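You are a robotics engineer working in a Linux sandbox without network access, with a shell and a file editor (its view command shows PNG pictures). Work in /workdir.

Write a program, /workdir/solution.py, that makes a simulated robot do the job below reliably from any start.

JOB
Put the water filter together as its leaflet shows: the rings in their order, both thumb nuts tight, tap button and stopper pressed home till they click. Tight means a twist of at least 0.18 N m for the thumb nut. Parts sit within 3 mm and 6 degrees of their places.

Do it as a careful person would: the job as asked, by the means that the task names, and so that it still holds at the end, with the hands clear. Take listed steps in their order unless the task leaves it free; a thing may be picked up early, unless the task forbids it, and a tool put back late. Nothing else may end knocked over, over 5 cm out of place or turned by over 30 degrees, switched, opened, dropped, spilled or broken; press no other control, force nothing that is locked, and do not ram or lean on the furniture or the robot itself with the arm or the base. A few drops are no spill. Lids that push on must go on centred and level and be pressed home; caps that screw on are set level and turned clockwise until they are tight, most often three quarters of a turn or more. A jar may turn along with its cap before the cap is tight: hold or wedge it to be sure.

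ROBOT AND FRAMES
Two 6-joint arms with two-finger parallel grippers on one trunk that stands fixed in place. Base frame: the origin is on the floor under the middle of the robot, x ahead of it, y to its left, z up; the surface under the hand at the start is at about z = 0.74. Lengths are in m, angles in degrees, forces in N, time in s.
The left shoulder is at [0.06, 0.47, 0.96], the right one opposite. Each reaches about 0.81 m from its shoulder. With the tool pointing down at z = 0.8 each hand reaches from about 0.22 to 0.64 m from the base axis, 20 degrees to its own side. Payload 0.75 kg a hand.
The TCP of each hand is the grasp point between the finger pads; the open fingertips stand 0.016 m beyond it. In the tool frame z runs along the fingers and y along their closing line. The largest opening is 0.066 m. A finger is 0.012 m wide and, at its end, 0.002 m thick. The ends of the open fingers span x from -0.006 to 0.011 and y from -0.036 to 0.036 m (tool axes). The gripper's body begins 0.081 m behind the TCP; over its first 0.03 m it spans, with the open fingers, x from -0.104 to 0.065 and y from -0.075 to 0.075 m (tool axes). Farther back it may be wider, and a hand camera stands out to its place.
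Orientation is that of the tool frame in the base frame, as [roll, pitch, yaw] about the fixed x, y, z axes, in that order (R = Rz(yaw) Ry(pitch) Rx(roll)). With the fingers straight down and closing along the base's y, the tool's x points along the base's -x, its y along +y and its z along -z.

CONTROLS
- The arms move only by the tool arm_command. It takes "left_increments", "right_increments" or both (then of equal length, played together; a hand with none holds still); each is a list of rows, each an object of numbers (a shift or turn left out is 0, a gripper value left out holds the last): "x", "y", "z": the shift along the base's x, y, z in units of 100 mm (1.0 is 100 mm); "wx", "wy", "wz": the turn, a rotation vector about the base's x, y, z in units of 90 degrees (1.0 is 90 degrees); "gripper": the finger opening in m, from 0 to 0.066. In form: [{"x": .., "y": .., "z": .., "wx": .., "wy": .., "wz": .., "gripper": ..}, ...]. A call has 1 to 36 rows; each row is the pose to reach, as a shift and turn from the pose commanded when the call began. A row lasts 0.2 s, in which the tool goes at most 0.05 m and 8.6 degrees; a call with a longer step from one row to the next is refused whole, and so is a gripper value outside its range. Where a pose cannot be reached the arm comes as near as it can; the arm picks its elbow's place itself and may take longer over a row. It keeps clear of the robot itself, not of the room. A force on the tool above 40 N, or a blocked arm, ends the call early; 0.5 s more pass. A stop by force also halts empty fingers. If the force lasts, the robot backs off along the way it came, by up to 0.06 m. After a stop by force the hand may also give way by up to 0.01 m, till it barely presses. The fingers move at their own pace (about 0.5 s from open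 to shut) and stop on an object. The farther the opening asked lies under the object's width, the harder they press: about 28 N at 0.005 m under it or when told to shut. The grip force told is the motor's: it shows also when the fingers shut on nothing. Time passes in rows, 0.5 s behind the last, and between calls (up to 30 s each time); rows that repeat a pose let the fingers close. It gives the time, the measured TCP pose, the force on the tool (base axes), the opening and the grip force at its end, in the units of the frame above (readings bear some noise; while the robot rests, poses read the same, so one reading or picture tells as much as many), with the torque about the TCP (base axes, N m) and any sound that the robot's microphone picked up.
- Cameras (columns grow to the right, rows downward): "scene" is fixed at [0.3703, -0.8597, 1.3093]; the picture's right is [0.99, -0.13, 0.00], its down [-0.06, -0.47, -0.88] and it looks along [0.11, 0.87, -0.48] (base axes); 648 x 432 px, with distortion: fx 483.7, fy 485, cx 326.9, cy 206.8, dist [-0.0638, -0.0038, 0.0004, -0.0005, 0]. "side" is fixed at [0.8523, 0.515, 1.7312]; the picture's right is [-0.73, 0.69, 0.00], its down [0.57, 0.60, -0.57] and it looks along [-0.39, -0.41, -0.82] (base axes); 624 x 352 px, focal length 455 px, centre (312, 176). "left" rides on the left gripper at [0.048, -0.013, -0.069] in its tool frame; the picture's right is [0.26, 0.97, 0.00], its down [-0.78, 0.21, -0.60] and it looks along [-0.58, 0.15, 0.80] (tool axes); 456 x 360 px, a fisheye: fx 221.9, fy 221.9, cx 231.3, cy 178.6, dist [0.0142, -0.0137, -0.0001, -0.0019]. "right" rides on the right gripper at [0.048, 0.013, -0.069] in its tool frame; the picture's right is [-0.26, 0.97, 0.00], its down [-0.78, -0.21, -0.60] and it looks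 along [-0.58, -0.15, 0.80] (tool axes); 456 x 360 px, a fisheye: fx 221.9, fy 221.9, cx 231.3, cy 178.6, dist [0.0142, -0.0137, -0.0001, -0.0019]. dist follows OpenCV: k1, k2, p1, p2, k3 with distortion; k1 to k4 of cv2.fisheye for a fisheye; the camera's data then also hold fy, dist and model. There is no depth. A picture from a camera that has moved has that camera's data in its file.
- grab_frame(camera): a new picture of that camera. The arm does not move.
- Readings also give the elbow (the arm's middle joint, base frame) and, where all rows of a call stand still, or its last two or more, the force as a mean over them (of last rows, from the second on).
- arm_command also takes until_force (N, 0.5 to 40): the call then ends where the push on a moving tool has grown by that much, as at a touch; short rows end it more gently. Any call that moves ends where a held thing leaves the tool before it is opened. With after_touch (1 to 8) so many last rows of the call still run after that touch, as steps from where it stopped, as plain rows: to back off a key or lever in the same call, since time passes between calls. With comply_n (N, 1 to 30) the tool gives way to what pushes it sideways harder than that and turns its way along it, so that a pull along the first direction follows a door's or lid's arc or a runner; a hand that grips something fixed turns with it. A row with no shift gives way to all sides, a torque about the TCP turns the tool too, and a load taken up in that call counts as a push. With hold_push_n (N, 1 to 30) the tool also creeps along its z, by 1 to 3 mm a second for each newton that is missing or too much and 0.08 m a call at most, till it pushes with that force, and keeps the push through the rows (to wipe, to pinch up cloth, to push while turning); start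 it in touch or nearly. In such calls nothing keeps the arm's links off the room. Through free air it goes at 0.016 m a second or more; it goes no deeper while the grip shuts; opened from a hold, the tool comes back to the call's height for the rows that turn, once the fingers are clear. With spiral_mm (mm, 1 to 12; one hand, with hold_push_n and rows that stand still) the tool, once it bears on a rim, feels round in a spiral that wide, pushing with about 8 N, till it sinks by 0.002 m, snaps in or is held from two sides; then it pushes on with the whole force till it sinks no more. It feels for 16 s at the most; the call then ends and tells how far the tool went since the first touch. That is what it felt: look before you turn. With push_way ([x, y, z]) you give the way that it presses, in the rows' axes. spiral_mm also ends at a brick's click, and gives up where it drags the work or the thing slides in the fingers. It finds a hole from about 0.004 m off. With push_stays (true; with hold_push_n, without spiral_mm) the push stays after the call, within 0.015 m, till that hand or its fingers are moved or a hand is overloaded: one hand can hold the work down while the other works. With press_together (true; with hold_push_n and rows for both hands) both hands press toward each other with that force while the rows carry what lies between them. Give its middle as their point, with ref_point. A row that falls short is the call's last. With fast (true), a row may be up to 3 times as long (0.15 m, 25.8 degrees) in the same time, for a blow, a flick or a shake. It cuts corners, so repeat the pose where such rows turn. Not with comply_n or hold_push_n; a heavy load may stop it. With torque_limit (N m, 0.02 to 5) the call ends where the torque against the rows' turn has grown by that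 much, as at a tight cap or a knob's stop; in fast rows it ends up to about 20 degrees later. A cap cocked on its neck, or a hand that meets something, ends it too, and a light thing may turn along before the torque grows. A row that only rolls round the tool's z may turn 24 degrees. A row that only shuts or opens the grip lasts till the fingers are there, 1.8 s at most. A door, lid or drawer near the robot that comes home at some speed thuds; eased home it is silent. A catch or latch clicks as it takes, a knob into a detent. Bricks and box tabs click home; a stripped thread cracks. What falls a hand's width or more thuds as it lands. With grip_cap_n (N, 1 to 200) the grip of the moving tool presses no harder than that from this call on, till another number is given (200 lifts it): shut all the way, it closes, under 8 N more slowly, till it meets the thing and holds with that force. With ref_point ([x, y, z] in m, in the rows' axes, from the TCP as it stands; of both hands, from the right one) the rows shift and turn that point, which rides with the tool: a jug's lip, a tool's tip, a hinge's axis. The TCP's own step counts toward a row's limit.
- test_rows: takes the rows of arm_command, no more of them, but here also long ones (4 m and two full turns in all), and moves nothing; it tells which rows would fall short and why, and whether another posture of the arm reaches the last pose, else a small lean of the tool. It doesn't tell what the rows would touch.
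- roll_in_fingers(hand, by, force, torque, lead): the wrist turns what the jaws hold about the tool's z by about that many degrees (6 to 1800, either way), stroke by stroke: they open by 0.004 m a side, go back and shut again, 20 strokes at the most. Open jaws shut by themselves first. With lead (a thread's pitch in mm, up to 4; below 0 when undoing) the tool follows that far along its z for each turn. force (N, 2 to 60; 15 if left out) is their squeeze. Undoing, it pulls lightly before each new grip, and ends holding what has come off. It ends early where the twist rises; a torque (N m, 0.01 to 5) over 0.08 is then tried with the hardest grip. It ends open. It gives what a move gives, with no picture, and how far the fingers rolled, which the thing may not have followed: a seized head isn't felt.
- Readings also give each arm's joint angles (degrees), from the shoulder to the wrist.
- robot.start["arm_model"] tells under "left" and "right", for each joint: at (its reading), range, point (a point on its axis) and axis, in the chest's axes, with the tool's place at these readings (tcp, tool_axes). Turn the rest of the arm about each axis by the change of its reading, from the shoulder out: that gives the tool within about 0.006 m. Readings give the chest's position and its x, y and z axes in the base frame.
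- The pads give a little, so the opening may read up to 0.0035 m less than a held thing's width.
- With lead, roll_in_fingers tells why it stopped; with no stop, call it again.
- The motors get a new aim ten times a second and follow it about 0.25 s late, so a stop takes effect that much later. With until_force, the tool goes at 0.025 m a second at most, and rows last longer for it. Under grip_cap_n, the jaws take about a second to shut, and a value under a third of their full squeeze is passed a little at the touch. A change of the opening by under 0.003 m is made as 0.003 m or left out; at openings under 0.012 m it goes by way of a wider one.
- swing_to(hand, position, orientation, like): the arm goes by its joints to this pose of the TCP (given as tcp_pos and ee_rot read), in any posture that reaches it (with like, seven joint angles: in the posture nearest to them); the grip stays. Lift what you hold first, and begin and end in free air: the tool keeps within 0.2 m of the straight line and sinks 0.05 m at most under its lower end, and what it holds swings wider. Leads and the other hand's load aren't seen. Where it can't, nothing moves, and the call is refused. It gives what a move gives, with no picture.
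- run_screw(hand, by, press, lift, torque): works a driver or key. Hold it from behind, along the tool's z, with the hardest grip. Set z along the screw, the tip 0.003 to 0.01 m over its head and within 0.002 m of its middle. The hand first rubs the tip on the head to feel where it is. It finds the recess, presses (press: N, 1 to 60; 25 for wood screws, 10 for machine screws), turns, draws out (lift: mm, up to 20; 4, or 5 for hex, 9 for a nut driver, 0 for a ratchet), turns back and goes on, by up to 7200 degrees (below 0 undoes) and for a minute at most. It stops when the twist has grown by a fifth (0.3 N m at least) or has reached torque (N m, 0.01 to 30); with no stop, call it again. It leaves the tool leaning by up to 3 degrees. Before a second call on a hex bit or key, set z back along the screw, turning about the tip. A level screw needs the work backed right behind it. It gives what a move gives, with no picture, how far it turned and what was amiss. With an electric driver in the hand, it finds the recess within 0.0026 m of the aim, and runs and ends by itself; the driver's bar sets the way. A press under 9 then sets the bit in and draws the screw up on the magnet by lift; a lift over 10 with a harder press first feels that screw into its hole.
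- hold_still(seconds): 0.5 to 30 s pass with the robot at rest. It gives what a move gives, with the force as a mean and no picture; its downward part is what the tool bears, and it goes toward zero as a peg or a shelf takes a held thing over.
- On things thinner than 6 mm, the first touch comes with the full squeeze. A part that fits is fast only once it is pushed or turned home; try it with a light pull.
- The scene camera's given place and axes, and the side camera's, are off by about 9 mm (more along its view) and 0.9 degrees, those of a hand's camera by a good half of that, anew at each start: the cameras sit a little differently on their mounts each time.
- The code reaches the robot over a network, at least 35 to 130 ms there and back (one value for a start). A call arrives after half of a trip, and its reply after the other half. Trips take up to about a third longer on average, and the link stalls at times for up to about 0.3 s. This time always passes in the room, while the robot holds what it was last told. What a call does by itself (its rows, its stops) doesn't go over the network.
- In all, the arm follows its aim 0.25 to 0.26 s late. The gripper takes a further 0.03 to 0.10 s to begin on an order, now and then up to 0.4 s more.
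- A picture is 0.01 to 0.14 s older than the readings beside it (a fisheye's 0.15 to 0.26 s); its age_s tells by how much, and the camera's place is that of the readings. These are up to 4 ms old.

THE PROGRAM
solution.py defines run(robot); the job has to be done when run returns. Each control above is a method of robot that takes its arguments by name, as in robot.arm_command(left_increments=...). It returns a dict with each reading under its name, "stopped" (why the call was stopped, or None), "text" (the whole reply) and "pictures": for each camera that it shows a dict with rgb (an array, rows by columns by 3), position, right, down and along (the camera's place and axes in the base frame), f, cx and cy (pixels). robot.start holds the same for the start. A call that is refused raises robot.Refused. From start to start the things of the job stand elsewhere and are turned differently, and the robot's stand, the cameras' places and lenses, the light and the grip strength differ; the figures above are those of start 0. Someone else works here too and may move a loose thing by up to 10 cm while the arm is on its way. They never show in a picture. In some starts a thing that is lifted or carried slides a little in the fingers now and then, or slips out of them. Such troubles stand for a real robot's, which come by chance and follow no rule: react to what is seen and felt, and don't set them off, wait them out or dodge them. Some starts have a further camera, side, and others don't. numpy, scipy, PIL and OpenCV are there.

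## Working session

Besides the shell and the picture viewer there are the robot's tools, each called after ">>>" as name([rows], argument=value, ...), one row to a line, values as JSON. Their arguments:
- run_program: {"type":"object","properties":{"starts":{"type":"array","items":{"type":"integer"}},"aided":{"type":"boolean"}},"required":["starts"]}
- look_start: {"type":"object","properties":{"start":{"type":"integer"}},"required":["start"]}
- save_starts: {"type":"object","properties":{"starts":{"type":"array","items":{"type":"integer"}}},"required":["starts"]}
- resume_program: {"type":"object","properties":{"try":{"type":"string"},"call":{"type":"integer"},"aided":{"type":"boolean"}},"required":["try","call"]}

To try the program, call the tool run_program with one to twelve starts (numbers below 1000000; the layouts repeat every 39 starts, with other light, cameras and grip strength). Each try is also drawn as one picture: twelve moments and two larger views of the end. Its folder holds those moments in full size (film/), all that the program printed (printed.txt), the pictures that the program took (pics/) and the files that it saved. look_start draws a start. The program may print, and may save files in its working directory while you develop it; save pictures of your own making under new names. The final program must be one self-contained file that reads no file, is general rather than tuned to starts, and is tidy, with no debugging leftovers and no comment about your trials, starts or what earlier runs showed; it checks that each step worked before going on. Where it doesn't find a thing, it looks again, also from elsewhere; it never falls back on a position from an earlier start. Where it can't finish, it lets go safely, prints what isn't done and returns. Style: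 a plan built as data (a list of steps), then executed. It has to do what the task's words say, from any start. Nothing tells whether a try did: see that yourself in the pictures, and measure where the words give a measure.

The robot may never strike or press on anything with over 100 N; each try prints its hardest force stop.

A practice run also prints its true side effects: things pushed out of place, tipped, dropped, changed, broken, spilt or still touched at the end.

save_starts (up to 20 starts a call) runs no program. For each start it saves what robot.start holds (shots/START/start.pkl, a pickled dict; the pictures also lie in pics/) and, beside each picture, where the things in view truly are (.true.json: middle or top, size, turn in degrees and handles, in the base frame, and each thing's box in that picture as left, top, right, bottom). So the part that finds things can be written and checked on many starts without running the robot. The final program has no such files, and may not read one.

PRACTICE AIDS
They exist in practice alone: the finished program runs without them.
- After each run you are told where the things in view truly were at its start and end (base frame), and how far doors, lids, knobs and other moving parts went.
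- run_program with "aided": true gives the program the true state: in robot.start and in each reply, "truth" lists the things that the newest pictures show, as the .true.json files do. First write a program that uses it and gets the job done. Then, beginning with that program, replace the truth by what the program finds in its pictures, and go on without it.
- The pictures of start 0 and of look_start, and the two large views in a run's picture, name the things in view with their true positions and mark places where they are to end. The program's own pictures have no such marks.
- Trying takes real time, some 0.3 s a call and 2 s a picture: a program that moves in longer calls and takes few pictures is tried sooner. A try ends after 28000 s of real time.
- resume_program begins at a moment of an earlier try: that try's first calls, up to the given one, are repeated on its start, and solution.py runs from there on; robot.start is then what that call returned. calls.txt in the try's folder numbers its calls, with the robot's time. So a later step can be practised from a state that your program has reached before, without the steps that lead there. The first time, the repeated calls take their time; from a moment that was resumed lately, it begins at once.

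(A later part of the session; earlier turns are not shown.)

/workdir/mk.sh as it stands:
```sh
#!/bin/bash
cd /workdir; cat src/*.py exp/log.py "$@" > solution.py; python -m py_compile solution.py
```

```bash
cd /workdir; ./mk.sh; cat exp/log.py; cat summ.py; (while true; do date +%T >> /tmp/mem.log; free -m | sed -n 2p >> /tmp/mem.log; ps aux --sort=-rss | head -4 | cut -c1-150 >> /tmp/mem.log; sleep 120; done > /dev/null 2>&1 &) 
```

```text
# ======== development trace
import pickle, time, functools, traceback, sys
np.set_printoptions(suppress=True,linewidth=200)
def say(*a): open('out.txt','a').write('  '*DEPTH[0]+' '.join(str(np.round(x,2)) if isinstance(x,(np.ndarray,float)) else str(x) for x in a)+'\n')
DEPTH=[0]; SNAPS=[]; G={}
class Logged:
    def __init__(s,r): s.r=r; s.start=r.start; s.Refused=r.Refused; s.log=[('start',{},dict(r.start))]; s.time=0; s.truth=[]; G['robot']=s
    def __getattr__(s,n):
        def f(**k):
            r=getattr(s.r,n)(**k); d=dict(r); d.pop('text',None)
            if d.get('pictures'): d['pictures']={c:{**p,'rgb':cv2.imencode('.png',np.asarray(p['rgb'],np.uint8))[1]} for c,p in d['pictures'].items()}
            s.log.append((n,k,d)); s.time=r.get('time',s.time)
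            if n=='grab_frame': s.truth=r.get('truth') or []
            if r.get('heard') or r.get('stopped'): say('!!',len(s.log)-1,r.get('heard'),r.get('stopped'))
            return r
        return f
    def done(s): pickle.dump(s.log,open('log.pkl','wb')); pickle.dump(SNAPS,open('snaps.pkl','wb'))
def brief(x):
    if isinstance(x,Thing): return f"{x.kind.name}{(x.place*1e3).round(1).tolist()}t{tilt_of(x.pose):.0f}"
    if isinstance(x,Arm): return x.name
    if isinstance(x,Move): return f"{x.arm.name} lean{180-tilt_of(x.tool):.0f} c{x.cost:.1f} ->{'FINAL' if x.stop.final else (x.stop.pose[:3,3].round(2).tolist(),round(tilt_of(x.stop.pose)))}"
    if isinstance(x,Step): return f"{x} {x.place[1]}"
    if isinstance(x,(float,np.floating)): return f"{x:.4g}"
    if isinstance(x,tuple): return ' '.join(map(brief,x))
    if isinstance(x,Kind): return x.name
    return ''
def snap(name,args):
    w=G.get('w')
    if w: SNAPS.append(dict(name=name,call=len(G['robot'].log),args=[brief(a) for a in args],errors=[a.calibration.errors.copy() for a in w.arms],board=w.room.board,backdrop=None,
        things=[(t.kind.name,t.pose.copy(),[a.calibration for a in w.arms].index(t.holder) if t.holder else None,t in w.built.values()) for t in w.room.things],
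        thing=[(a.kind.name,a.pose.copy()) for a in args if isinstance(a,Thing)]))
def traced(f,name,head=True,after=None):
    @functools.wraps(f)
    def g(*a,**k):
        snap(name,a); t=time.process_time()
        if head: say(f"{name} [{len(G['robot'].log)} {G['robot'].time:.0f}s]",' '.join(filter(None,map(brief,a))))
        DEPTH[0]+=head
        try: r=f(*a,**k)
        except Exception as e:
            if not getattr(e,'told',0): say('XX',name,type(e).__name__,e); e.told=1
            raise
        finally: DEPTH[0]-=head
        if not head or after: say(f"={name}",brief(r),after(r,*a) if after else '',f'cpu{time.process_time()-t:.0f}' if time.process_time()-t>3 else '')
        return r
    return g
def true_near(name,p):
    c=[o for o in G['robot'].truth if o['name']==name and 'centre' in o]
    o=min(c,key=lambda o:norm(np.array(o['centre'])-p),default=None)
    return f"true{((np.array(o['centre'])-p)*1e3).round(1).tolist()}t{o['tilt']}" if o else ''
for n in ('survey','search','draw_base','fetch','prepare','fit','press','tighten','recover','pick','set_down','find_base_again','line_up'): setattr(Assembler,n,traced(getattr(Assembler,n),n))
Assembler.inspect=traced(Assembler.inspect,'inspect',False,lambda r,w,t:('from '+brief(t)+' '+true_near(t.kind.name,(r or t).place)))
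Assembler.check=traced(Assembler.check,'check',False,lambda r,w,s,p,v:f"{len(v)} miss{((p.place-w.goal(s,[]).pose[:3,3])*1e3).round(1)} a{G['a']:.2f} "+true_near(p.kind.name,p.place))
Assembler.see_in_hand=traced(Assembler.see_in_hand,'see_in_hand',False,lambda r,w,a,v:f"{(a.held.place*1e3).round(1)} ax{np.degrees(np.arcsin(a.held.axis[:2])).round(1)} a{agreement([v],a.held):.2f} op{a.opening*1e3:.1f}")
Assembler.base_stands=traced(Assembler.base_stands,'base_stands',False,lambda r,w,v:f"{r} a{G['a']:.2f}")
Assembler.measure_base=traced(Assembler.measure_base,'measure_base',False,lambda r,w,v,g:f"{r} {(w.base.place[:2]*1e3).round(1)} {deg(math.atan2(w.base.pose[1,0],w.base.pose[0,0])):.1f} a{G['a']:.2f}")
Arm.close_in=traced(Arm.close_in,'close_in',False,lambda r,a,g,p,*w:f"aside{((carry(a.tool,p)-carry(g,p))[:2]*1e3).round(1)}")
Arm.lower=traced(Arm.lower,'lower',False)
plan_move=traced(plan_move,'plan_move',False); plan_fetch=traced(plan_fetch,'plan_fetch',False); find_blocker=traced(find_blocker,'find_blocker',False)
plan_stroke=traced(plan_stroke,'plan_stroke',False,lambda r,*a:f"{len(r[1])*4}deg lean{180-tilt_of(r[1][0]):.0f}")
_rec=recognise
def recognise(*a,**k):
    r=_rec(*a,**k)
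    if k.get('guess'): say('rec',brief(r))
    return r
_agr=agreement
def agreement(*a,**k): G['a']=_agr(*a,**k); return G['a']
_run=run; _init=Assembler.__init__
def _i(s,r): _init(s,r); G['w']=s
Assembler.__init__=_i
def run(robot):
    robot=Logged(robot)
    try: _run(robot)
    except Exception: say(traceback.format_exc()); print('CRASH')
    finally: say('cpu',time.process_time()); robot.done()
def true_of(name,p):
    c=[o for o in G['robot'].truth if o['name']==name and 'centre' in o]
    o=min(c,key=lambda o:norm(np.array(o['centre'])-p),default=None)
    return f"true{o['centre']} yaw{o['yaw']}" if o else ''
def _st(r,w,a,n,c):
    m=[x[2] for x in G['robot'].log[-4:] if x[0]=='arm_command' and 'torque_limit' in x[1]][-1]
    return f"{r[0]}/{c} {(n.place*1e3).round(1)} a{G['a']:.2f} off{((carry(a.tool,PINCH)-n.place)*1e3).round(1)} M{m[a.name+'_moment'][2]} "+true_of('thumb nut',n.place)
Assembler.stroke=traced(Assembler.stroke,'stroke',False,_st)
import sys,glob,re
for d in sorted(sum((glob.glob(f'runs/{a}*') for a in sys.argv[1:]),[])):
    try: L=open(d+'/out.txt').read().split('\n')
    except: continue
    out=[]; cur=None; xx={}
    for l in L:
        m=re.match(r'(survey|prepare|fit|press|tighten) \[(\d+) (\d+)s\] ?(.*)',l)
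        if m:
            w=m[4].split(); name=m[1] if not w else m[1][0]+':'+w[2][:4].replace('tap','btn')+('-' if w[-1]=='-39' else '')
            if w and w[2]=='tank': name='f:lid'
            if not cur or cur['n']!=name: cur=dict(n=name,c=int(m[2]),ev=[]); out.append(cur)
        elif cur:
            s=l.strip(); ev=cur['ev']
            if s.startswith('XX'): ev.append('X('+' '.join(s.split()[3:]).replace('the ','')[:38]+')')
            elif s.startswith('line_up'): ev.append('L')
            elif s.startswith('=see_in_hand') and ev and ev[-1][0]=='L' and l.startswith('    '): ev[-1]+='.'
            elif s.startswith('set_down'): ev.append('S')
            elif s.startswith('fetch'): ev.append('F')
            elif s.startswith('draw_base'): ev.append('D')
            elif s.startswith('find_base_again'): ev.append('B')
            elif s.startswith('=inspect  from'): ev.append('?')
            elif s.startswith('=stroke'): ev.append('s') if not(ev and ev[-1][0]=='s') else ev.__setitem__(-1,'s%d'%(int(ev[-1][1:] or 1)+1))
            elif s.startswith('!!') and 'torque' in s: ev.append('T')
            elif s.startswith('!!') and 'snap' not in s: ev.append('!('+' '.join(s.split()[2:]).replace('None','').replace('stopped in row','')[:50]+')')
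    print(d[5:],' | '.join(f"{o['n']}@{o['c']} "+' '.join(o['ev'][:14]) for o in out if o['ev'] not in ([],['L.'],['L..'],['L...'])),'|| last',out[-1]['n'] if out else '',L[-2][:60])
```

>>> run_program(starts=[2,9,3,7,5,6,12,13,24,26,28,29], aided=true)

```text
start 2: the program ran to its end; ended at 2442 s after 1301 calls; force stops 0; side effects: none; picture: runs/040_start2/film.png
truly, at the start (base frame, m): filter base middle [0.498, 0.032, 0.861], turned -100.0 degrees; rubber seat middle [0.28, 0.113, 0.756], turned 37.0 degrees; mineral ring middle [0.272, 0.231, 0.761], turned 31.0 degrees; upper tank middle [0.533, 0.369, 0.804], turned -103.0 degrees; carbon ring middle [0.438, 0.185, 0.761], turned 85.0 degrees; ceramic candle middle [0.367, 0.221, 0.783], turned 81.0 degrees; rubber seat middle [0.427, -0.196, 0.756], turned 71.0 degrees; mineral ring middle [0.234, -0.245, 0.758], turned -137.0 degrees; carbon ring middle [0.315, 0.021, 0.761], turned -33.0 degrees; sand ring middle [0.285, 0.366, 0.761], turned 86.0 degrees; sand ring middle [0.528, -0.157, 0.761], turned 31.0 degrees; ceramic candle middle [0.37, -0.107, 0.783], turned -92.0 degrees; tank lid middle [0.432, -0.416, 0.767], turned -16.0 degrees; thumb nut middle [0.348, 0.446, 0.76], turned -57.0 degrees; thumb nut middle [0.25, -0.414, 0.748], turned -129.0 degrees; filler stopper middle [0.46, -0.118, 0.764], turned 15.0 degrees
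truly, at the end (base frame, m): filter base middle [0.496, 0.027, 0.861], turned -101.0 degrees; rubber seat middle [0.522, 0.061, 0.889], turned 106.0 degrees; mineral ring middle [0.522, 0.061, 0.903], turned 149.0 degrees; upper tank middle [0.515, 0.023, 0.937], turned -67.0 degrees; carbon ring middle [0.522, 0.061, 0.921], turned 177.0 degrees; ceramic candle middle [0.522, 0.061, 0.925], turned 163.0 degrees; rubber seat middle [0.508, -0.015, 0.889], turned 10.0 degrees; mineral ring middle [0.508, -0.014, 0.903], turned 61.0 degrees; carbon ring middle [0.507, -0.014, 0.921], turned -93.0 degrees; sand ring middle [0.522, 0.062, 0.939], turned 168.0 degrees; sand ring middle [0.507, -0.014, 0.939], turned -5.0 degrees; ceramic candle middle [0.508, -0.015, 0.925], turned -93.0 degrees; tank lid middle [0.515, 0.022, 0.999], turned 129.0 degrees; thumb nut middle [0.522, 0.062, 0.964], turned -81.0 degrees; thumb nut middle [0.507, -0.015, 0.964], turned -127.0 degrees; filler stopper middle [0.515, 0.022, 1.018], turned -33.0 degrees
The filter is put together.

start 9: the program ran to its end; ended at 2502 s after 1376 calls; force stops 0; side effects: none; picture: runs/040_start9/film.png
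truly, at the start (base frame, m): filter base middle [0.547, 0.051, 0.861], turned -87.0 degrees; rubber seat middle [0.38, 0.178, 0.756], turned -9.0 degrees; mineral ring middle [0.519, 0.468, 0.761], turned -94.0 degrees; upper tank middle [0.573, 0.332, 0.804], turned -87.0 degrees; carbon ring middle [0.367, 0.501, 0.755], turned 72.0 degrees; ceramic candle middle [0.577, 0.192, 0.783], turned 45.0 degrees; rubber seat middle [0.499, -0.388, 0.756], turned -71.0 degrees; mineral ring middle [0.418, -0.261, 0.761], turned -113.0 degrees; carbon ring middle [0.414, -0.151, 0.761], turned -87.0 degrees; sand ring middle [0.411, 0.397, 0.761], turned 86.0 degrees; sand ring middle [0.391, -0.091, 0.761], turned 64.0 degrees; ceramic candle middle [0.383, 0.036, 0.783], turned 153.0 degrees; tank lid middle [0.555, -0.237, 0.769], turned -92.0 degrees; thumb nut middle [0.38, 0.339, 0.76], turned -15.0 degrees; thumb nut middle [0.409, -0.385, 0.76], turned 50.0 degrees; filler stopper middle [0.488, -0.099, 0.764], turned 177.0 degrees
truly, at the end (base frame, m): filter base middle [0.544, 0.055, 0.861], turned -92.0 degrees; rubber seat middle [0.565, 0.092, 0.889], turned -84.0 degrees; mineral ring middle [0.565, 0.092, 0.903], turned -62.0 degrees; upper tank middle [0.564, 0.054, 0.937], turned -180.0 degrees; carbon ring middle [0.565, 0.093, 0.921], turned -78.0 degrees; ceramic candle middle [0.565, 0.093, 0.925], turned 54.0 degrees; rubber seat middle [0.562, 0.015, 0.889], turned -86.0 degrees; mineral ring middle [0.563, 0.016, 0.903], turned 148.0 degrees; carbon ring middle [0.562, 0.016, 0.921], turned -139.0 degrees; sand ring middle [0.565, 0.093, 0.939], turned -25.0 degrees; sand ring middle [0.562, 0.016, 0.939], turned 12.0 degrees; ceramic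 candle middle [0.563, 0.016, 0.925], turned 176.0 degrees; tank lid middle [0.564, 0.053, 0.999], turned -128.0 degrees; thumb nut middle [0.565, 0.093, 0.964], turned 165.0 degrees; thumb nut middle [0.562, 0.015, 0.964], turned -160.0 degrees; filler stopper middle [0.564, 0.053, 1.018], turned -171.0 degrees
The filter is put together.

start 3: the program ran to its end; ended at 2743 s after 1402 calls; force stops 0; side effects: none; picture: runs/040_start3/film.png
truly, at the start (base frame, m): filter base middle [0.416, -0.027, 0.861], turned -88.0 degrees; rubber seat middle [0.468, 0.116, 0.756], turned 79.0 degrees; mineral ring middle [0.291, 0.373, 0.761], turned -98.0 degrees; upper tank middle [0.521, 0.278, 0.804], turned 89.0 degrees; carbon ring middle [0.257, 0.216, 0.761], turned -74.0 degrees; ceramic candle middle [0.35, 0.116, 0.783], turned -88.0 degrees; rubber seat middle [0.249, -0.397, 0.756], turned 95.0 degrees; mineral ring middle [0.311, -0.266, 0.761], turned 22.0 degrees; carbon ring middle [0.229, -0.221, 0.758], turned 139.0 degrees; sand ring middle [0.409, 0.402, 0.761], turned 96.0 degrees; sand ring middle [0.247, -0.143, 0.761], turned 141.0 degrees; ceramic candle middle [0.405, -0.161, 0.783], turned -82.0 degrees; tank lid middle [0.465, -0.305, 0.769], turned -88.0 degrees; thumb nut middle [0.208, 0.272, 0.752], turned 156.0 degrees; thumb nut middle [0.312, -0.369, 0.76], turned 138.0 degrees; filler stopper middle [0.562, -0.156, 0.764], turned -36.0 degrees
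truly, at the end (base frame, m): filter base middle [0.423, -0.02, 0.861], turned -82.0 degrees; rubber seat middle [0.437, 0.021, 0.889], turned 125.0 degrees; mineral ring middle [0.437, 0.021, 0.903], turned 165.0 degrees; upper tank middle [0.442, -0.017, 0.937], turned 5.0 degrees; carbon ring middle [0.437, 0.021, 0.921], turned 20.0 degrees; ceramic candle middle [0.437, 0.021, 0.925], turned -113.0 degrees; rubber seat middle [0.448, -0.056, 0.889], turned 4.0 degrees; mineral ring middle [0.447, -0.055, 0.903], turned -45.0 degrees; carbon ring middle [0.447, -0.055, 0.921], turned 11.0 degrees; sand ring middle [0.437, 0.021, 0.939], turned 142.0 degrees; sand ring middle [0.447, -0.055, 0.939], turned 73.0 degrees; ceramic candle middle [0.448, -0.055, 0.925], turned -114.0 degrees; tank lid middle [0.443, -0.017, 0.999], turned -124.0 degrees; thumb nut middle [0.437, 0.021, 0.964], turned -115.0 degrees; thumb nut middle [0.447, -0.056, 0.964], turned -3.0 degrees; filler stopper middle [0.443, -0.017, 1.018], turned -48.0 degrees
The filter is put together.

start 7: the program ran to its end; ended at 3267 s after 1713 calls; force stops 0; side effects: none; picture: runs/040_start7/film.png
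truly, at the start (base frame, m): filter base middle [0.569, 0.006, 0.861], turned -86.0 degrees; rubber seat middle [0.347, 0.096, 0.756], turned -132.0 degrees; mineral ring middle [0.337, 0.44, 0.761], turned -49.0 degrees; upper tank middle [0.558, 0.298, 0.804], turned -88.0 degrees; carbon ring middle [0.391, 0.241, 0.761], turned -142.0 degrees; ceramic candle middle [0.638, 0.153, 0.783], turned -156.0 degrees; rubber seat middle [0.383, -0.409, 0.756], turned -83.0 degrees; mineral ring middle [0.35, -0.274, 0.759], turned -108.0 degrees; carbon ring middle [0.367, 0.016, 0.761], turned -49.0 degrees; sand ring middle [0.32, 0.368, 0.757], turned 70.0 degrees; sand ring middle [0.42, -0.053, 0.761], turned -79.0 degrees; ceramic candle middle [0.475, -0.131, 0.783], turned -88.0 degrees; tank lid middle [0.564, -0.411, 0.769], turned -51.0 degrees; thumb nut middle [0.417, 0.313, 0.76], turned 87.0 degrees; thumb nut middle [0.424, -0.201, 0.76], turned 68.0 degrees; filler stopper middle [0.576, -0.125, 0.764], turned -157.0 degrees
truly, at the end (base frame, m): filter base middle [0.576, 0.001, 0.861], turned -84.0 degrees; rubber seat middle [0.592, 0.041, 0.889], turned -178.0 degrees; mineral ring middle [0.591, 0.042, 0.903], turned 97.0 degrees; upper tank middle [0.595, 0.003, 0.937], turned -46.0 degrees; carbon ring middle [0.591, 0.042, 0.921], turned 169.0 degrees; ceramic candle middle [0.592, 0.041, 0.925], turned -154.0 degrees; rubber seat middle [0.599, -0.036, 0.889], turned -130.0 degrees; mineral ring middle [0.599, -0.035, 0.903], turned 100.0 degrees; carbon ring middle [0.599, -0.035, 0.921], turned -96.0 degrees; sand ring middle [0.591, 0.042, 0.939], turned -126.0 degrees; sand ring middle [0.599, -0.035, 0.939], turned -43.0 degrees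; ceramic candle middle [0.598, -0.035, 0.925], turned -159.0 degrees; tank lid middle [0.594, 0.002, 0.999], turned -75.0 degrees; thumb nut middle [0.591, 0.042, 0.964], turned -96.0 degrees; thumb nut middle [0.599, -0.036, 0.964], turned -75.0 degrees; filler stopper middle [0.594, 0.002, 1.018], turned 178.0 degrees
The filter is put together.

start 5: the program ran to its end; ended at 2938 s after 1529 calls; force stops 0; side effects: none; picture: runs/040_start5/film.png
truly, at the start (base frame, m): filter base middle [0.56, -0.035, 0.861], turned -90.0 degrees; rubber seat middle [0.415, 0.109, 0.756], turned 105.0 degrees; mineral ring middle [0.552, 0.394, 0.761], turned -152.0 degrees; upper tank middle [0.599, 0.245, 0.804], turned -90.0 degrees; carbon ring middle [0.478, 0.426, 0.755], turned 114.0 degrees; ceramic candle middle [0.516, 0.098, 0.783], turned 88.0 degrees; rubber seat middle [0.404, -0.49, 0.752], turned -8.0 degrees; mineral ring middle [0.417, -0.313, 0.761], turned -90.0 degrees; carbon ring middle [0.436, -0.242, 0.761], turned 8.0 degrees; sand ring middle [0.384, 0.412, 0.758], turned 144.0 degrees; sand ring middle [0.413, -0.056, 0.761], turned 107.0 degrees; ceramic candle middle [0.438, -0.383, 0.783], turned 6.0 degrees; tank lid middle [0.604, -0.286, 0.769], turned 138.0 degrees; thumb nut middle [0.481, 0.281, 0.76], turned 5.0 degrees; thumb nut middle [0.569, -0.456, 0.76], turned -153.0 degrees; filler stopper middle [0.36, -0.214, 0.753], turned -142.0 degrees
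truly, at the end (base frame, m): filter base middle [0.563, -0.033, 0.861], turned -83.0 degrees; rubber seat middle [0.578, 0.008, 0.889], turned 29.0 degrees; mineral ring middle [0.578, 0.008, 0.903], turned -98.0 degrees; upper tank middle [0.583, -0.031, 0.937], turned 156.0 degrees; carbon ring middle [0.578, 0.008, 0.921], turned 10.0 degrees; ceramic candle middle [0.578, 0.008, 0.925], turned 47.0 degrees; rubber seat middle [0.588, -0.069, 0.889], turned 117.0 degrees; mineral ring middle [0.588, -0.069, 0.903], turned 12.0 degrees; carbon ring middle [0.587, -0.068, 0.921], turned -58.0 degrees; sand ring middle [0.578, 0.008, 0.939], turned 14.0 degrees; sand ring middle [0.588, -0.069, 0.939], turned 52.0 degrees; ceramic candle middle [0.588, -0.069, 0.925], turned -36.0 degrees; tank lid middle [0.583, -0.03, 0.999], turned 114.0 degrees; thumb nut middle [0.578, 0.008, 0.964], turned -159.0 degrees; thumb nut middle [0.587, -0.069, 0.964], turned 94.0 degrees; filler stopper middle [0.583, -0.03, 1.018], turned -93.0 degrees
The filter is put together.

start 6: the program ran to its end; ended at 3395 s after 1704 calls; force stops 0; side effects: none; picture: runs/040_start6/film.png
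truly, at the start (base frame, m): filter base middle [0.458, -0.103, 0.861], turned -88.0 degrees; rubber seat middle [0.288, -0.008, 0.756], turned 91.0 degrees; mineral ring middle [0.451, 0.355, 0.755], turned -162.0 degrees; upper tank middle [0.493, 0.2, 0.804], turned 10.0 degrees; carbon ring middle [0.331, 0.18, 0.761], turned -58.0 degrees; ceramic candle middle [0.393, 0.04, 0.783], turned -88.0 degrees; rubber seat middle [0.294, -0.483, 0.756], turned -38.0 degrees; mineral ring middle [0.405, -0.452, 0.761], turned -152.0 degrees; carbon ring middle [0.286, -0.2, 0.761], turned 167.0 degrees; sand ring middle [0.248, 0.117, 0.755], turned -175.0 degrees; sand ring middle [0.303, -0.077, 0.761], turned 122.0 degrees; ceramic candle middle [0.32, -0.378, 0.783], turned -63.0 degrees; tank lid middle [0.559, -0.457, 0.769], turned -169.0 degrees; thumb nut middle [0.326, 0.267, 0.76], turned 30.0 degrees; thumb nut middle [0.415, -0.543, 0.76], turned 153.0 degrees; filler stopper middle [0.675, -0.084, 0.752], turned -160.0 degrees
truly, at the end (base frame, m): filter base middle [0.416, -0.11, 0.861], turned -90.0 degrees; rubber seat middle [0.435, -0.071, 0.889], turned 76.0 degrees; mineral ring middle [0.435, -0.071, 0.903], turned 61.0 degrees; upper tank middle [0.436, -0.109, 0.937], turned -42.0 degrees; carbon ring middle [0.435, -0.071, 0.921], turned -157.0 degrees; ceramic candle middle [0.435, -0.072, 0.925], turned -31.0 degrees; rubber seat middle [0.435, -0.149, 0.889], turned 19.0 degrees; mineral ring middle [0.436, -0.149, 0.903], turned -118.0 degrees; carbon ring middle [0.436, -0.148, 0.921], turned 114.0 degrees; sand ring middle [0.435, -0.071, 0.939], turned -60.0 degrees; sand ring middle [0.435, -0.149, 0.939], turned 167.0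 degrees; ceramic candle middle [0.436, -0.149, 0.925], turned -45.0 degrees; tank lid middle [0.436, -0.109, 0.999], turned -121.0 degrees; thumb nut middle [0.435, -0.071, 0.964], turned 24.0 degrees; thumb nut middle [0.436, -0.149, 0.964], turned 134.0 degrees; filler stopper middle [0.436, -0.109, 1.018], turned 108.0 degrees
The filter is put together.

start 12: the program ran to its end; ended at 2395 s after 1235 calls; force stops 0; side effects: none; picture: runs/040_start12/film.png
truly, at the start (base frame, m): filter base middle [0.463, -0.001, 0.861], turned -91.0 degrees; rubber seat middle [0.285, 0.042, 0.756], turned 149.0 degrees; mineral ring middle [0.272, 0.204, 0.758], turned 92.0 degrees; upper tank middle [0.506, 0.279, 0.804], turned -91.0 degrees; carbon ring middle [0.349, 0.217, 0.761], turned 103.0 degrees; ceramic candle middle [0.431, 0.139, 0.783], turned -73.0 degrees; rubber seat middle [0.383, -0.3, 0.756], turned 61.0 degrees; mineral ring middle [0.295, -0.445, 0.759], turned 179.0 degrees; carbon ring middle [0.353, -0.424, 0.761], turned -6.0 degrees; sand ring middle [0.31, 0.448, 0.758], turned 72.0 degrees; sand ring middle [0.27, -0.063, 0.759], turned -105.0 degrees; ceramic candle middle [0.388, -0.14, 0.783], turned -17.0 degrees; tank lid middle [0.559, -0.357, 0.769], turned -112.0 degrees; thumb nut middle [0.486, 0.393, 0.76], turned -3.0 degrees; thumb nut middle [0.29, -0.333, 0.76], turned -78.0 degrees; filler stopper middle [0.62, 0.067, 0.757], turned -12.0 degrees
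truly, at the end (base frame, m): filter base middle [0.425, -0.004, 0.861], turned -90.0 degrees; rubber seat middle [0.444, 0.035, 0.889], turned -163.0 degrees; mineral ring middle [0.444, 0.035, 0.903], turned -110.0 degrees; upper tank middle [0.445, -0.004, 0.937], turned -52.0 degrees; carbon ring middle [0.444, 0.036, 0.921], turned 20.0 degrees; ceramic candle middle [0.444, 0.035, 0.925], turned -84.0 degrees; rubber seat middle [0.445, -0.042, 0.889], turned -11.0 degrees; mineral ring middle [0.445, -0.042, 0.903], turned -17.0 degrees; carbon ring middle [0.444, -0.042, 0.921], turned -74.0 degrees; sand ring middle [0.444, 0.036, 0.939], turned -74.0 degrees; sand ring middle [0.444, -0.042, 0.939], turned 104.0 degrees; ceramic candle middle [0.445, -0.042, 0.925], turned -64.0 degrees; tank lid middle [0.446, -0.004, 0.999], turned -137.0 degrees; thumb nut middle [0.444, 0.035, 0.964], turned -58.0 degrees; thumb nut middle [0.445, -0.043, 0.964], turned 110.0 degrees; filler stopper middle [0.446, -0.004, 1.018], turned -83.0 degrees
The filter is put together.

start 13: the program ran to its end; ended at 2704 s after 1389 calls; force stops 0; side effects: none; picture: runs/040_start13/film.png
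truly, at the start (base frame, m): filter base middle [0.423, -0.016, 0.861], turned -93.0 degrees; rubber seat middle [0.343, 0.244, 0.756], turned -140.0 degrees; mineral ring middle [0.388, 0.328, 0.761], turned -6.0 degrees; upper tank middle [0.542, 0.218, 0.804], turned -82.0 degrees; carbon ring middle [0.257, 0.237, 0.761], turned 65.0 degrees; ceramic candle middle [0.244, 0.421, 0.778], turned 21.0 degrees; rubber seat middle [0.263, -0.301, 0.756], turned 156.0 degrees; mineral ring middle [0.223, -0.461, 0.756], turned 135.0 degrees; carbon ring middle [0.265, -0.043, 0.761], turned -33.0 degrees; sand ring middle [0.385, 0.415, 0.761], turned -9.0 degrees; sand ring middle [0.275, -0.12, 0.761], turned -93.0 degrees; ceramic candle middle [0.247, -0.21, 0.783], turned 71.0 degrees; tank lid middle [0.492, -0.373, 0.769], turned -69.0 degrees; thumb nut middle [0.461, 0.352, 0.76], turned -96.0 degrees; thumb nut middle [0.313, -0.234, 0.76], turned 54.0 degrees; filler stopper middle [0.42, -0.168, 0.764], turned 27.0 degrees
truly, at the end (base frame, m): filter base middle [0.385, -0.02, 0.861], turned -94.0 degrees; rubber seat middle [0.407, 0.017, 0.889], turned -85.0 degrees; mineral ring middle [0.408, 0.017, 0.903], turned 37.0 degrees; upper tank middle [0.405, -0.021, 0.937], turned -154.0 degrees; carbon ring middle [0.408, 0.017, 0.921], turned 157.0 degrees; ceramic candle middle [0.407, 0.018, 0.925], turned -158.0 degrees; rubber seat middle [0.402, -0.061, 0.889], turned 71.0 degrees; mineral ring middle [0.401, -0.06, 0.903], turned -111.0 degrees; carbon ring middle [0.401, -0.06, 0.921], turned -34.0 degrees; sand ring middle [0.408, 0.017, 0.939], turned 34.0 degrees; sand ring middle [0.401, -0.06, 0.939], turned -130.0 degrees; ceramic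 candle middle [0.402, -0.06, 0.925], turned 58.0 degrees; tank lid middle [0.406, -0.021, 0.999], turned 27.0 degrees; thumb nut middle [0.408, 0.017, 0.964], turned -162.0 degrees; thumb nut middle [0.402, -0.06, 0.964], turned -73.0 degrees; tap button middle [0.289, -0.013, 0.823], turned -157.0 degrees
The filter is put together.

start 24: the program ran to its end; ended at 3248 s after 1539 calls; force stops 0; side effects: none; picture: runs/040_start24/film.png
truly, at the start (base frame, m): filter base middle [0.494, -0.038, 0.861], turned -90.0 degrees; rubber seat middle [0.318, -0.027, 0.756], turned -177.0 degrees; mineral ring middle [0.552, 0.113, 0.761], turned -70.0 degrees; upper tank middle [0.589, 0.248, 0.804], turned 92.0 degrees; carbon ring middle [0.633, 0.103, 0.761], turned -107.0 degrees; ceramic candle middle [0.374, 0.157, 0.783], turned -2.0 degrees; rubber seat middle [0.326, -0.372, 0.756], turned 75.0 degrees; mineral ring middle [0.522, -0.16, 0.761], turned -178.0 degrees; carbon ring middle [0.347, -0.475, 0.761], turned -62.0 degrees; sand ring middle [0.43, 0.423, 0.755], turned -122.0 degrees; sand ring middle [0.322, -0.112, 0.761], turned 53.0 degrees; ceramic candle middle [0.451, -0.269, 0.783], turned 1.0 degrees; tank lid middle [0.597, -0.336, 0.769], turned -92.0 degrees; thumb nut middle [0.541, 0.373, 0.76], turned 21.0 degrees; thumb nut middle [0.404, -0.331, 0.76], turned -36.0 degrees; filler stopper middle [0.419, -0.452, 0.764], turned 124.0 degrees
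truly, at the end (base frame, m): filter base middle [0.405, -0.048, 0.861], turned -91.0 degrees; rubber seat middle [0.425, -0.009, 0.889], turned -147.0 degrees; mineral ring middle [0.424, -0.009, 0.903], turned -132.0 degrees; upper tank middle [0.425, -0.048, 0.937], turned -1.0 degrees; carbon ring middle [0.425, -0.008, 0.921], turned -121.0 degrees; ceramic candle middle [0.425, -0.009, 0.925], turned -76.0 degrees; rubber seat middle [0.424, -0.087, 0.889], turned 110.0 degrees; carbon ring middle [0.424, -0.086, 0.921], turned -9.0 degrees; sand ring middle [0.425, -0.008, 0.939], turned -85.0 degrees; sand ring middle [0.424, -0.086, 0.939], turned 120.0 degrees; ceramic candle middle [0.424, -0.086, 0.925], turned 24.0 degrees; tank lid middle [0.425, -0.047, 0.999], turned -79.0 degrees; thumb nut middle [0.425, -0.009, 0.964], turned -17.0 degrees; thumb nut middle [0.424, -0.087, 0.964], turned -131.0 degrees; filler stopper middle [0.425, -0.047, 1.018], turned 88.0 degrees; tap button middle [0.308, -0.046, 0.823], turned 169.0 degrees
The filter is put together.

start 26: the program ran to its end; ended at 2540 s after 1268 calls; force stops 0; side effects: none; picture: runs/040_start26/film.png
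truly, at the start (base frame, m): filter base middle [0.458, -0.073, 0.861], turned -89.0 degrees; rubber seat middle [0.314, 0.184, 0.756], turned -180.0 degrees; mineral ring middle [0.373, 0.319, 0.761], turned 180.0 degrees; upper tank middle [0.608, 0.159, 0.803], turned 149.0 degrees; carbon ring middle [0.398, 0.154, 0.761], turned 144.0 degrees; ceramic candle middle [0.288, -0.175, 0.783], turned -4.0 degrees; rubber seat middle [0.275, -0.449, 0.754], turned 84.0 degrees; mineral ring middle [0.31, -0.07, 0.761], turned -157.0 degrees; carbon ring middle [0.323, -0.525, 0.758], turned 31.0 degrees; sand ring middle [0.42, 0.226, 0.761], turned -95.0 degrees; sand ring middle [0.417, -0.444, 0.761], turned -45.0 degrees; ceramic candle middle [0.286, -0.354, 0.783], turned 101.0 degrees; tank lid middle [0.562, -0.35, 0.769], turned -87.0 degrees; thumb nut middle [0.303, 0.407, 0.748], turned -29.0 degrees; thumb nut middle [0.38, -0.219, 0.76], turned -137.0 degrees; filler stopper middle [0.666, -0.13, 0.752], turned 159.0 degrees
truly, at the end (base frame, m): filter base middle [0.458, -0.074, 0.861], turned -90.0 degrees; rubber seat middle [0.477, -0.035, 0.889], turned 94.0 degrees; mineral ring middle [0.477, -0.035, 0.903], turned 71.0 degrees; upper tank middle [0.478, -0.074, 0.937], turned 160.0 degrees; carbon ring middle [0.477, -0.035, 0.921], turned 71.0 degrees; ceramic candle middle [0.477, -0.035, 0.925], turned -77.0 degrees; rubber seat middle [0.477, -0.113, 0.889], turned 9.0 degrees; mineral ring middle [0.478, -0.113, 0.903], turned -160.0 degrees; carbon ring middle [0.478, -0.112, 0.921], turned 140.0 degrees; sand ring middle [0.477, -0.035, 0.939], turned 170.0 degrees; ceramic candle middle [0.478, -0.112, 0.925], turned 40.0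 degrees; tank lid middle [0.478, -0.073, 0.999], turned -98.0 degrees; thumb nut middle [0.478, -0.035, 0.964], turned 76.0 degrees; thumb nut middle [0.477, -0.113, 0.964], turned 78.0 degrees; filler stopper middle [0.478, -0.073, 1.018], turned 3.0 degrees; tap button middle [0.362, -0.073, 0.823], turned -10.0 degrees
The filter is put together.

start 28: the program ran to its end; ended at 2865 s after 1460 calls; force stops 0; side effects: none; picture: runs/040_start28/film.png
truly, at the start (base frame, m): filter base middle [0.454, -0.045, 0.861], turned -92.0 degrees; rubber seat middle [0.26, 0.041, 0.753], turned -111.0 degrees; mineral ring middle [0.5, 0.364, 0.761], turned 137.0 degrees; upper tank middle [0.503, 0.234, 0.804], turned -92.0 degrees; carbon ring middle [0.418, 0.11, 0.761], turned -77.0 degrees; ceramic candle middle [0.495, 0.102, 0.783], turned 164.0 degrees; rubber seat middle [0.25, -0.469, 0.755], turned 31.0 degrees; mineral ring middle [0.448, -0.245, 0.761], turned -174.0 degrees; carbon ring middle [0.355, -0.196, 0.761], turned -93.0 degrees; sand ring middle [0.303, 0.241, 0.761], turned -47.0 degrees; sand ring middle [0.25, -0.115, 0.756], turned -51.0 degrees; ceramic candle middle [0.208, -0.042, 0.767], turned -90.0 degrees; tank lid middle [0.511, -0.45, 0.769], turned 91.0 degrees; thumb nut middle [0.34, 0.417, 0.748], turned 18.0 degrees; thumb nut middle [0.365, -0.338, 0.76], turned 177.0 degrees; filler stopper middle [0.554, -0.198, 0.764], turned -92.0 degrees
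truly, at the end (base frame, m): filter base middle [0.478, -0.072, 0.861], turned -93.0 degrees; rubber seat middle [0.499, -0.035, 0.889], turned 128.0 degrees; mineral ring middle [0.499, -0.035, 0.903], turned 169.0 degrees; upper tank middle [0.497, -0.073, 0.937], turned -48.0 degrees; carbon ring middle [0.499, -0.035, 0.921], turned -140.0 degrees; ceramic candle middle [0.499, -0.034, 0.925], turned -178.0 degrees; rubber seat middle [0.495, -0.113, 0.889], turned -81.0 degrees; mineral ring middle [0.495, -0.113, 0.903], turned 148.0 degrees; carbon ring middle [0.494, -0.112, 0.921], turned -155.0 degrees; sand ring middle [0.499, -0.034, 0.939], turned -132.0 degrees; ceramic candle middle [0.495, -0.113, 0.925], turned 130.0 degrees; tank lid middle [0.498, -0.073, 0.999], turned 54.0 degrees; thumb nut middle [0.499, -0.034, 0.964], turned 168.0 degrees; thumb nut middle [0.495, -0.112, 0.964], turned 41.0 degrees; filler stopper middle [0.498, -0.073, 1.018], turned -128.0 degrees; tap button middle [0.381, -0.067, 0.823], turned -152.0 degrees
The filter is put together.

start 29: the program ran to its end; ended at 2485 s after 1290 calls; force stops 0; side effects: none; picture: runs/040_start29/film.png
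truly, at the start (base frame, m): filter base middle [0.461, -0.03, 0.861], turned -88.0 degrees; rubber seat middle [0.267, -0.04, 0.754], turned 147.0 degrees; mineral ring middle [0.312, 0.148, 0.761], turned -88.0 degrees; upper tank middle [0.498, 0.324, 0.804], turned -175.0 degrees; carbon ring middle [0.284, 0.36, 0.761], turned -32.0 degrees; ceramic candle middle [0.365, 0.24, 0.783], turned 178.0 degrees; rubber seat middle [0.389, -0.472, 0.756], turned -67.0 degrees; mineral ring middle [0.328, -0.313, 0.761], turned -88.0 degrees; carbon ring middle [0.311, -0.176, 0.761], turned -93.0 degrees; sand ring middle [0.575, 0.195, 0.761], turned 22.0 degrees; sand ring middle [0.412, -0.304, 0.761], turned -178.0 degrees; ceramic candle middle [0.394, -0.226, 0.783], turned -101.0 degrees; tank lid middle [0.558, -0.362, 0.769], turned -165.0 degrees; thumb nut middle [0.248, 0.238, 0.754], turned -92.0 degrees; thumb nut middle [0.398, -0.358, 0.76], turned -172.0 degrees; filler stopper middle [0.66, -0.079, 0.752], turned 37.0 degrees
truly, at the end (base frame, m): filter base middle [0.459, -0.03, 0.861], turned -87.0 degrees; rubber seat middle [0.477, 0.01, 0.889], turned -117.0 degrees; upper tank middle [0.479, -0.029, 0.937], turned 79.0 degrees; carbon ring middle [0.477, 0.009, 0.921], turned -145.0 degrees; ceramic candle middle [0.477, 0.009, 0.925], turned 98.0 degrees; rubber seat middle [0.481, -0.068, 0.889], turned -101.0 degrees; mineral ring middle [0.481, -0.067, 0.903], turned -158.0 degrees; carbon ring middle [0.481, -0.068, 0.921], turned -164.0 degrees; sand ring middle [0.477, 0.009, 0.939], turned -73.0 degrees; sand ring middle [0.481, -0.067, 0.939], turned 136.0 degrees; ceramic candle middle [0.481, -0.068, 0.925], turned -147.0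 degrees; tank lid middle [0.48, -0.029, 0.999], turned 171.0 degrees; thumb nut middle [0.477, 0.01, 0.964], turned -45.0 degrees; thumb nut middle [0.481, -0.068, 0.964], turned 46.0 degrees; filler stopper middle [0.48, -0.029, 1.018], turned 35.0 degrees; tap button middle [0.363, -0.035, 0.823], turned 85.0 degrees
The filter is put together.
```

```bash
cd /workdir; pkill -f mem.log; cp solution.py /workdir/sol_040.py; cp -r src src_040; python summ.py 040; tail -12 /tmp/mem.log; du -sh runs; df -h . | tail -1
```

```text
040_start12 prepare@72 F D B S | f:btn@132 S ? L. | t:thum@802 s15 T s T s | t:thum-@933 s15 T s T s | f:lid@1116 B L. || last p:fill cpu 167.55
040_start13 prepare@73 F D B S | f:mine@307 X(something is in way to mineral ring) B X(something is in way to mineral ring) B L... | t:thum@941 s9 T s T s B | t:thum-@1065 s16 T s T s B | f:lid@1257 B L. || last p:fill cpu 155.37
040_start2 f:mine@230 B L... | f:mine-@311 L.... | t:thum@780 s20 T s T s T s B | t:thum-@942 s19 T s T s B | f:lid@1167 B L. || last p:fill cpu 132.9
040_start24 prepare@69 F D B D F S B S F F X(upper tank is out of reach) B F F | f:btn@358 ? L. | f:rubb@424 L.... | f:mine@545 L..... | f:carb-@721 F F S S L. | t:thum@1095 s9 T s T s B | t:thum-@1220 s16 T s T s | f:lid@1401 B L.. || last p:fill cpu 298.8
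040_start26 prepare@71 F X(there is no clear way for right arm) B F S | f:sand-@518 ? L. | f:cera-@616 B L. | f:thum-@716 S L. | t:thum@787 s9 T s T s T s | t:thum-@890 s18 T s T s B | f:lid@1119 B L. | f:fill@1175 S L. || last p:fill cpu 194.63
040_start28 f:mine-@331 B L.. | f:cera@576 S L. | f:cera-@648 S L. | t:thum@826 s2 X(right arm cannot go that way) B s4 X(right arm cannot go that way) B s5 X(right arm cannot go that way) B s T s T s | t:thum-@1099 s19 T s T s B | f:uppe@1267 B L.. | f:lid@1337 B L. || last p:fill cpu 177.07
040_start29 f:sand-@439 L.... | f:cera@501 L..... | f:thum-@668 S L.. L. | t:thum@762 s16 T s T s T s B | t:thum-@920 s18 T s T s B | f:lid@1128 B L.. | f:fill@1194 S L. || last p:fill cpu 171.59
040_start3 f:btn@72 L. L. B L...... L.. L. | f:mine-@408 ? L. | t:thum@884 s10 T s T s T s B | t:thum-@1000 s19 T s T s B | f:lid@1280 B L. || last p:fill cpu 146.77
040_start5 prepare@69 F F S S | f:rubb@176 L.... | f:rubb-@255 L.. L. | t:thum@850 s21 T s T s T s B | t:thum-@1018 s35 T s T s B | f:uppe@1331 ? S L. | f:lid@1408 B L. || last p:fill cpu 151.11
040_start6 prepare@73 F D B S | f:btn@134 X(something is in way to tap button) B X(something is in way to tap button) B X(something is in way to tap button) B X(something is in way to tap button) B X(something is in way to tap button) B X(something is in way to tap button) B F S | f:carb-@846 L.... | t:thum@1196 s9 T s T s B | t:thum-@1320 s9 T s T s | f:uppe@1428 ? L. | f:lid@1550 B L. | f:fill@1608 S L. || last p:fill cpu 227.86
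040_start7 f:btn@69 L.. L. B L.. L. L.... | f:carb-@511 ? L. | f:cera@677 L.... | f:thum@805 B L. | f:thum-@858 B L.. | t:thum@924 s32 T s T s B | t:thum-@1217 s27 T s T s B | f:uppe@1482 B L.. | f:lid@1550 B L. | f:fill@1609 L.... || last p:fill cpu 147.26
040_start9 f:rubb@124 L... L... | f:cera-@614 S L.. | f:thum@696 L.... | t:thum@829 s25 T s T s T s T s B | t:thum-@1026 s19 T s T s B | f:lid@1246 B L. || last p:fill cpu 144.9
08:05:06
Mem:            3984         394        3414          13         426        3590
USER       PID %CPU %MEM    VSZ   RSS TTY      STAT START   TIME COMMAND
root         1  0.5  0.3  67028 14324 ?        S<Ll 00:03   2:34 /process_api --firecracker-init --addr 0.0.0.0:2024 --max-ws-buffer-size 32768 --bloc
agent      444  0.0  0.1   6076  4420 ?        Ss   00:03   0:01 bash /dev/fd/3
08:07:06
Mem:            3984         385        3578          13         271        3599
USER       PID %CPU %MEM    VSZ   RSS TTY      STAT START   TIME COMMAND
root         1  0.5  0.3  67028 14324 ?        S<Ll 00:03   2:35 /process_api --firecracker-init --addr 0.0.0.0:2024 --max-ws-buffer-size 32768 --bloc
agent      444  0.0  0.1   6076  4420 ?        Ss   00:03   0:01 bash /dev/fd/3
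4.2G	runs
/dev/vda        252G  6.1G   76G   8% /
```

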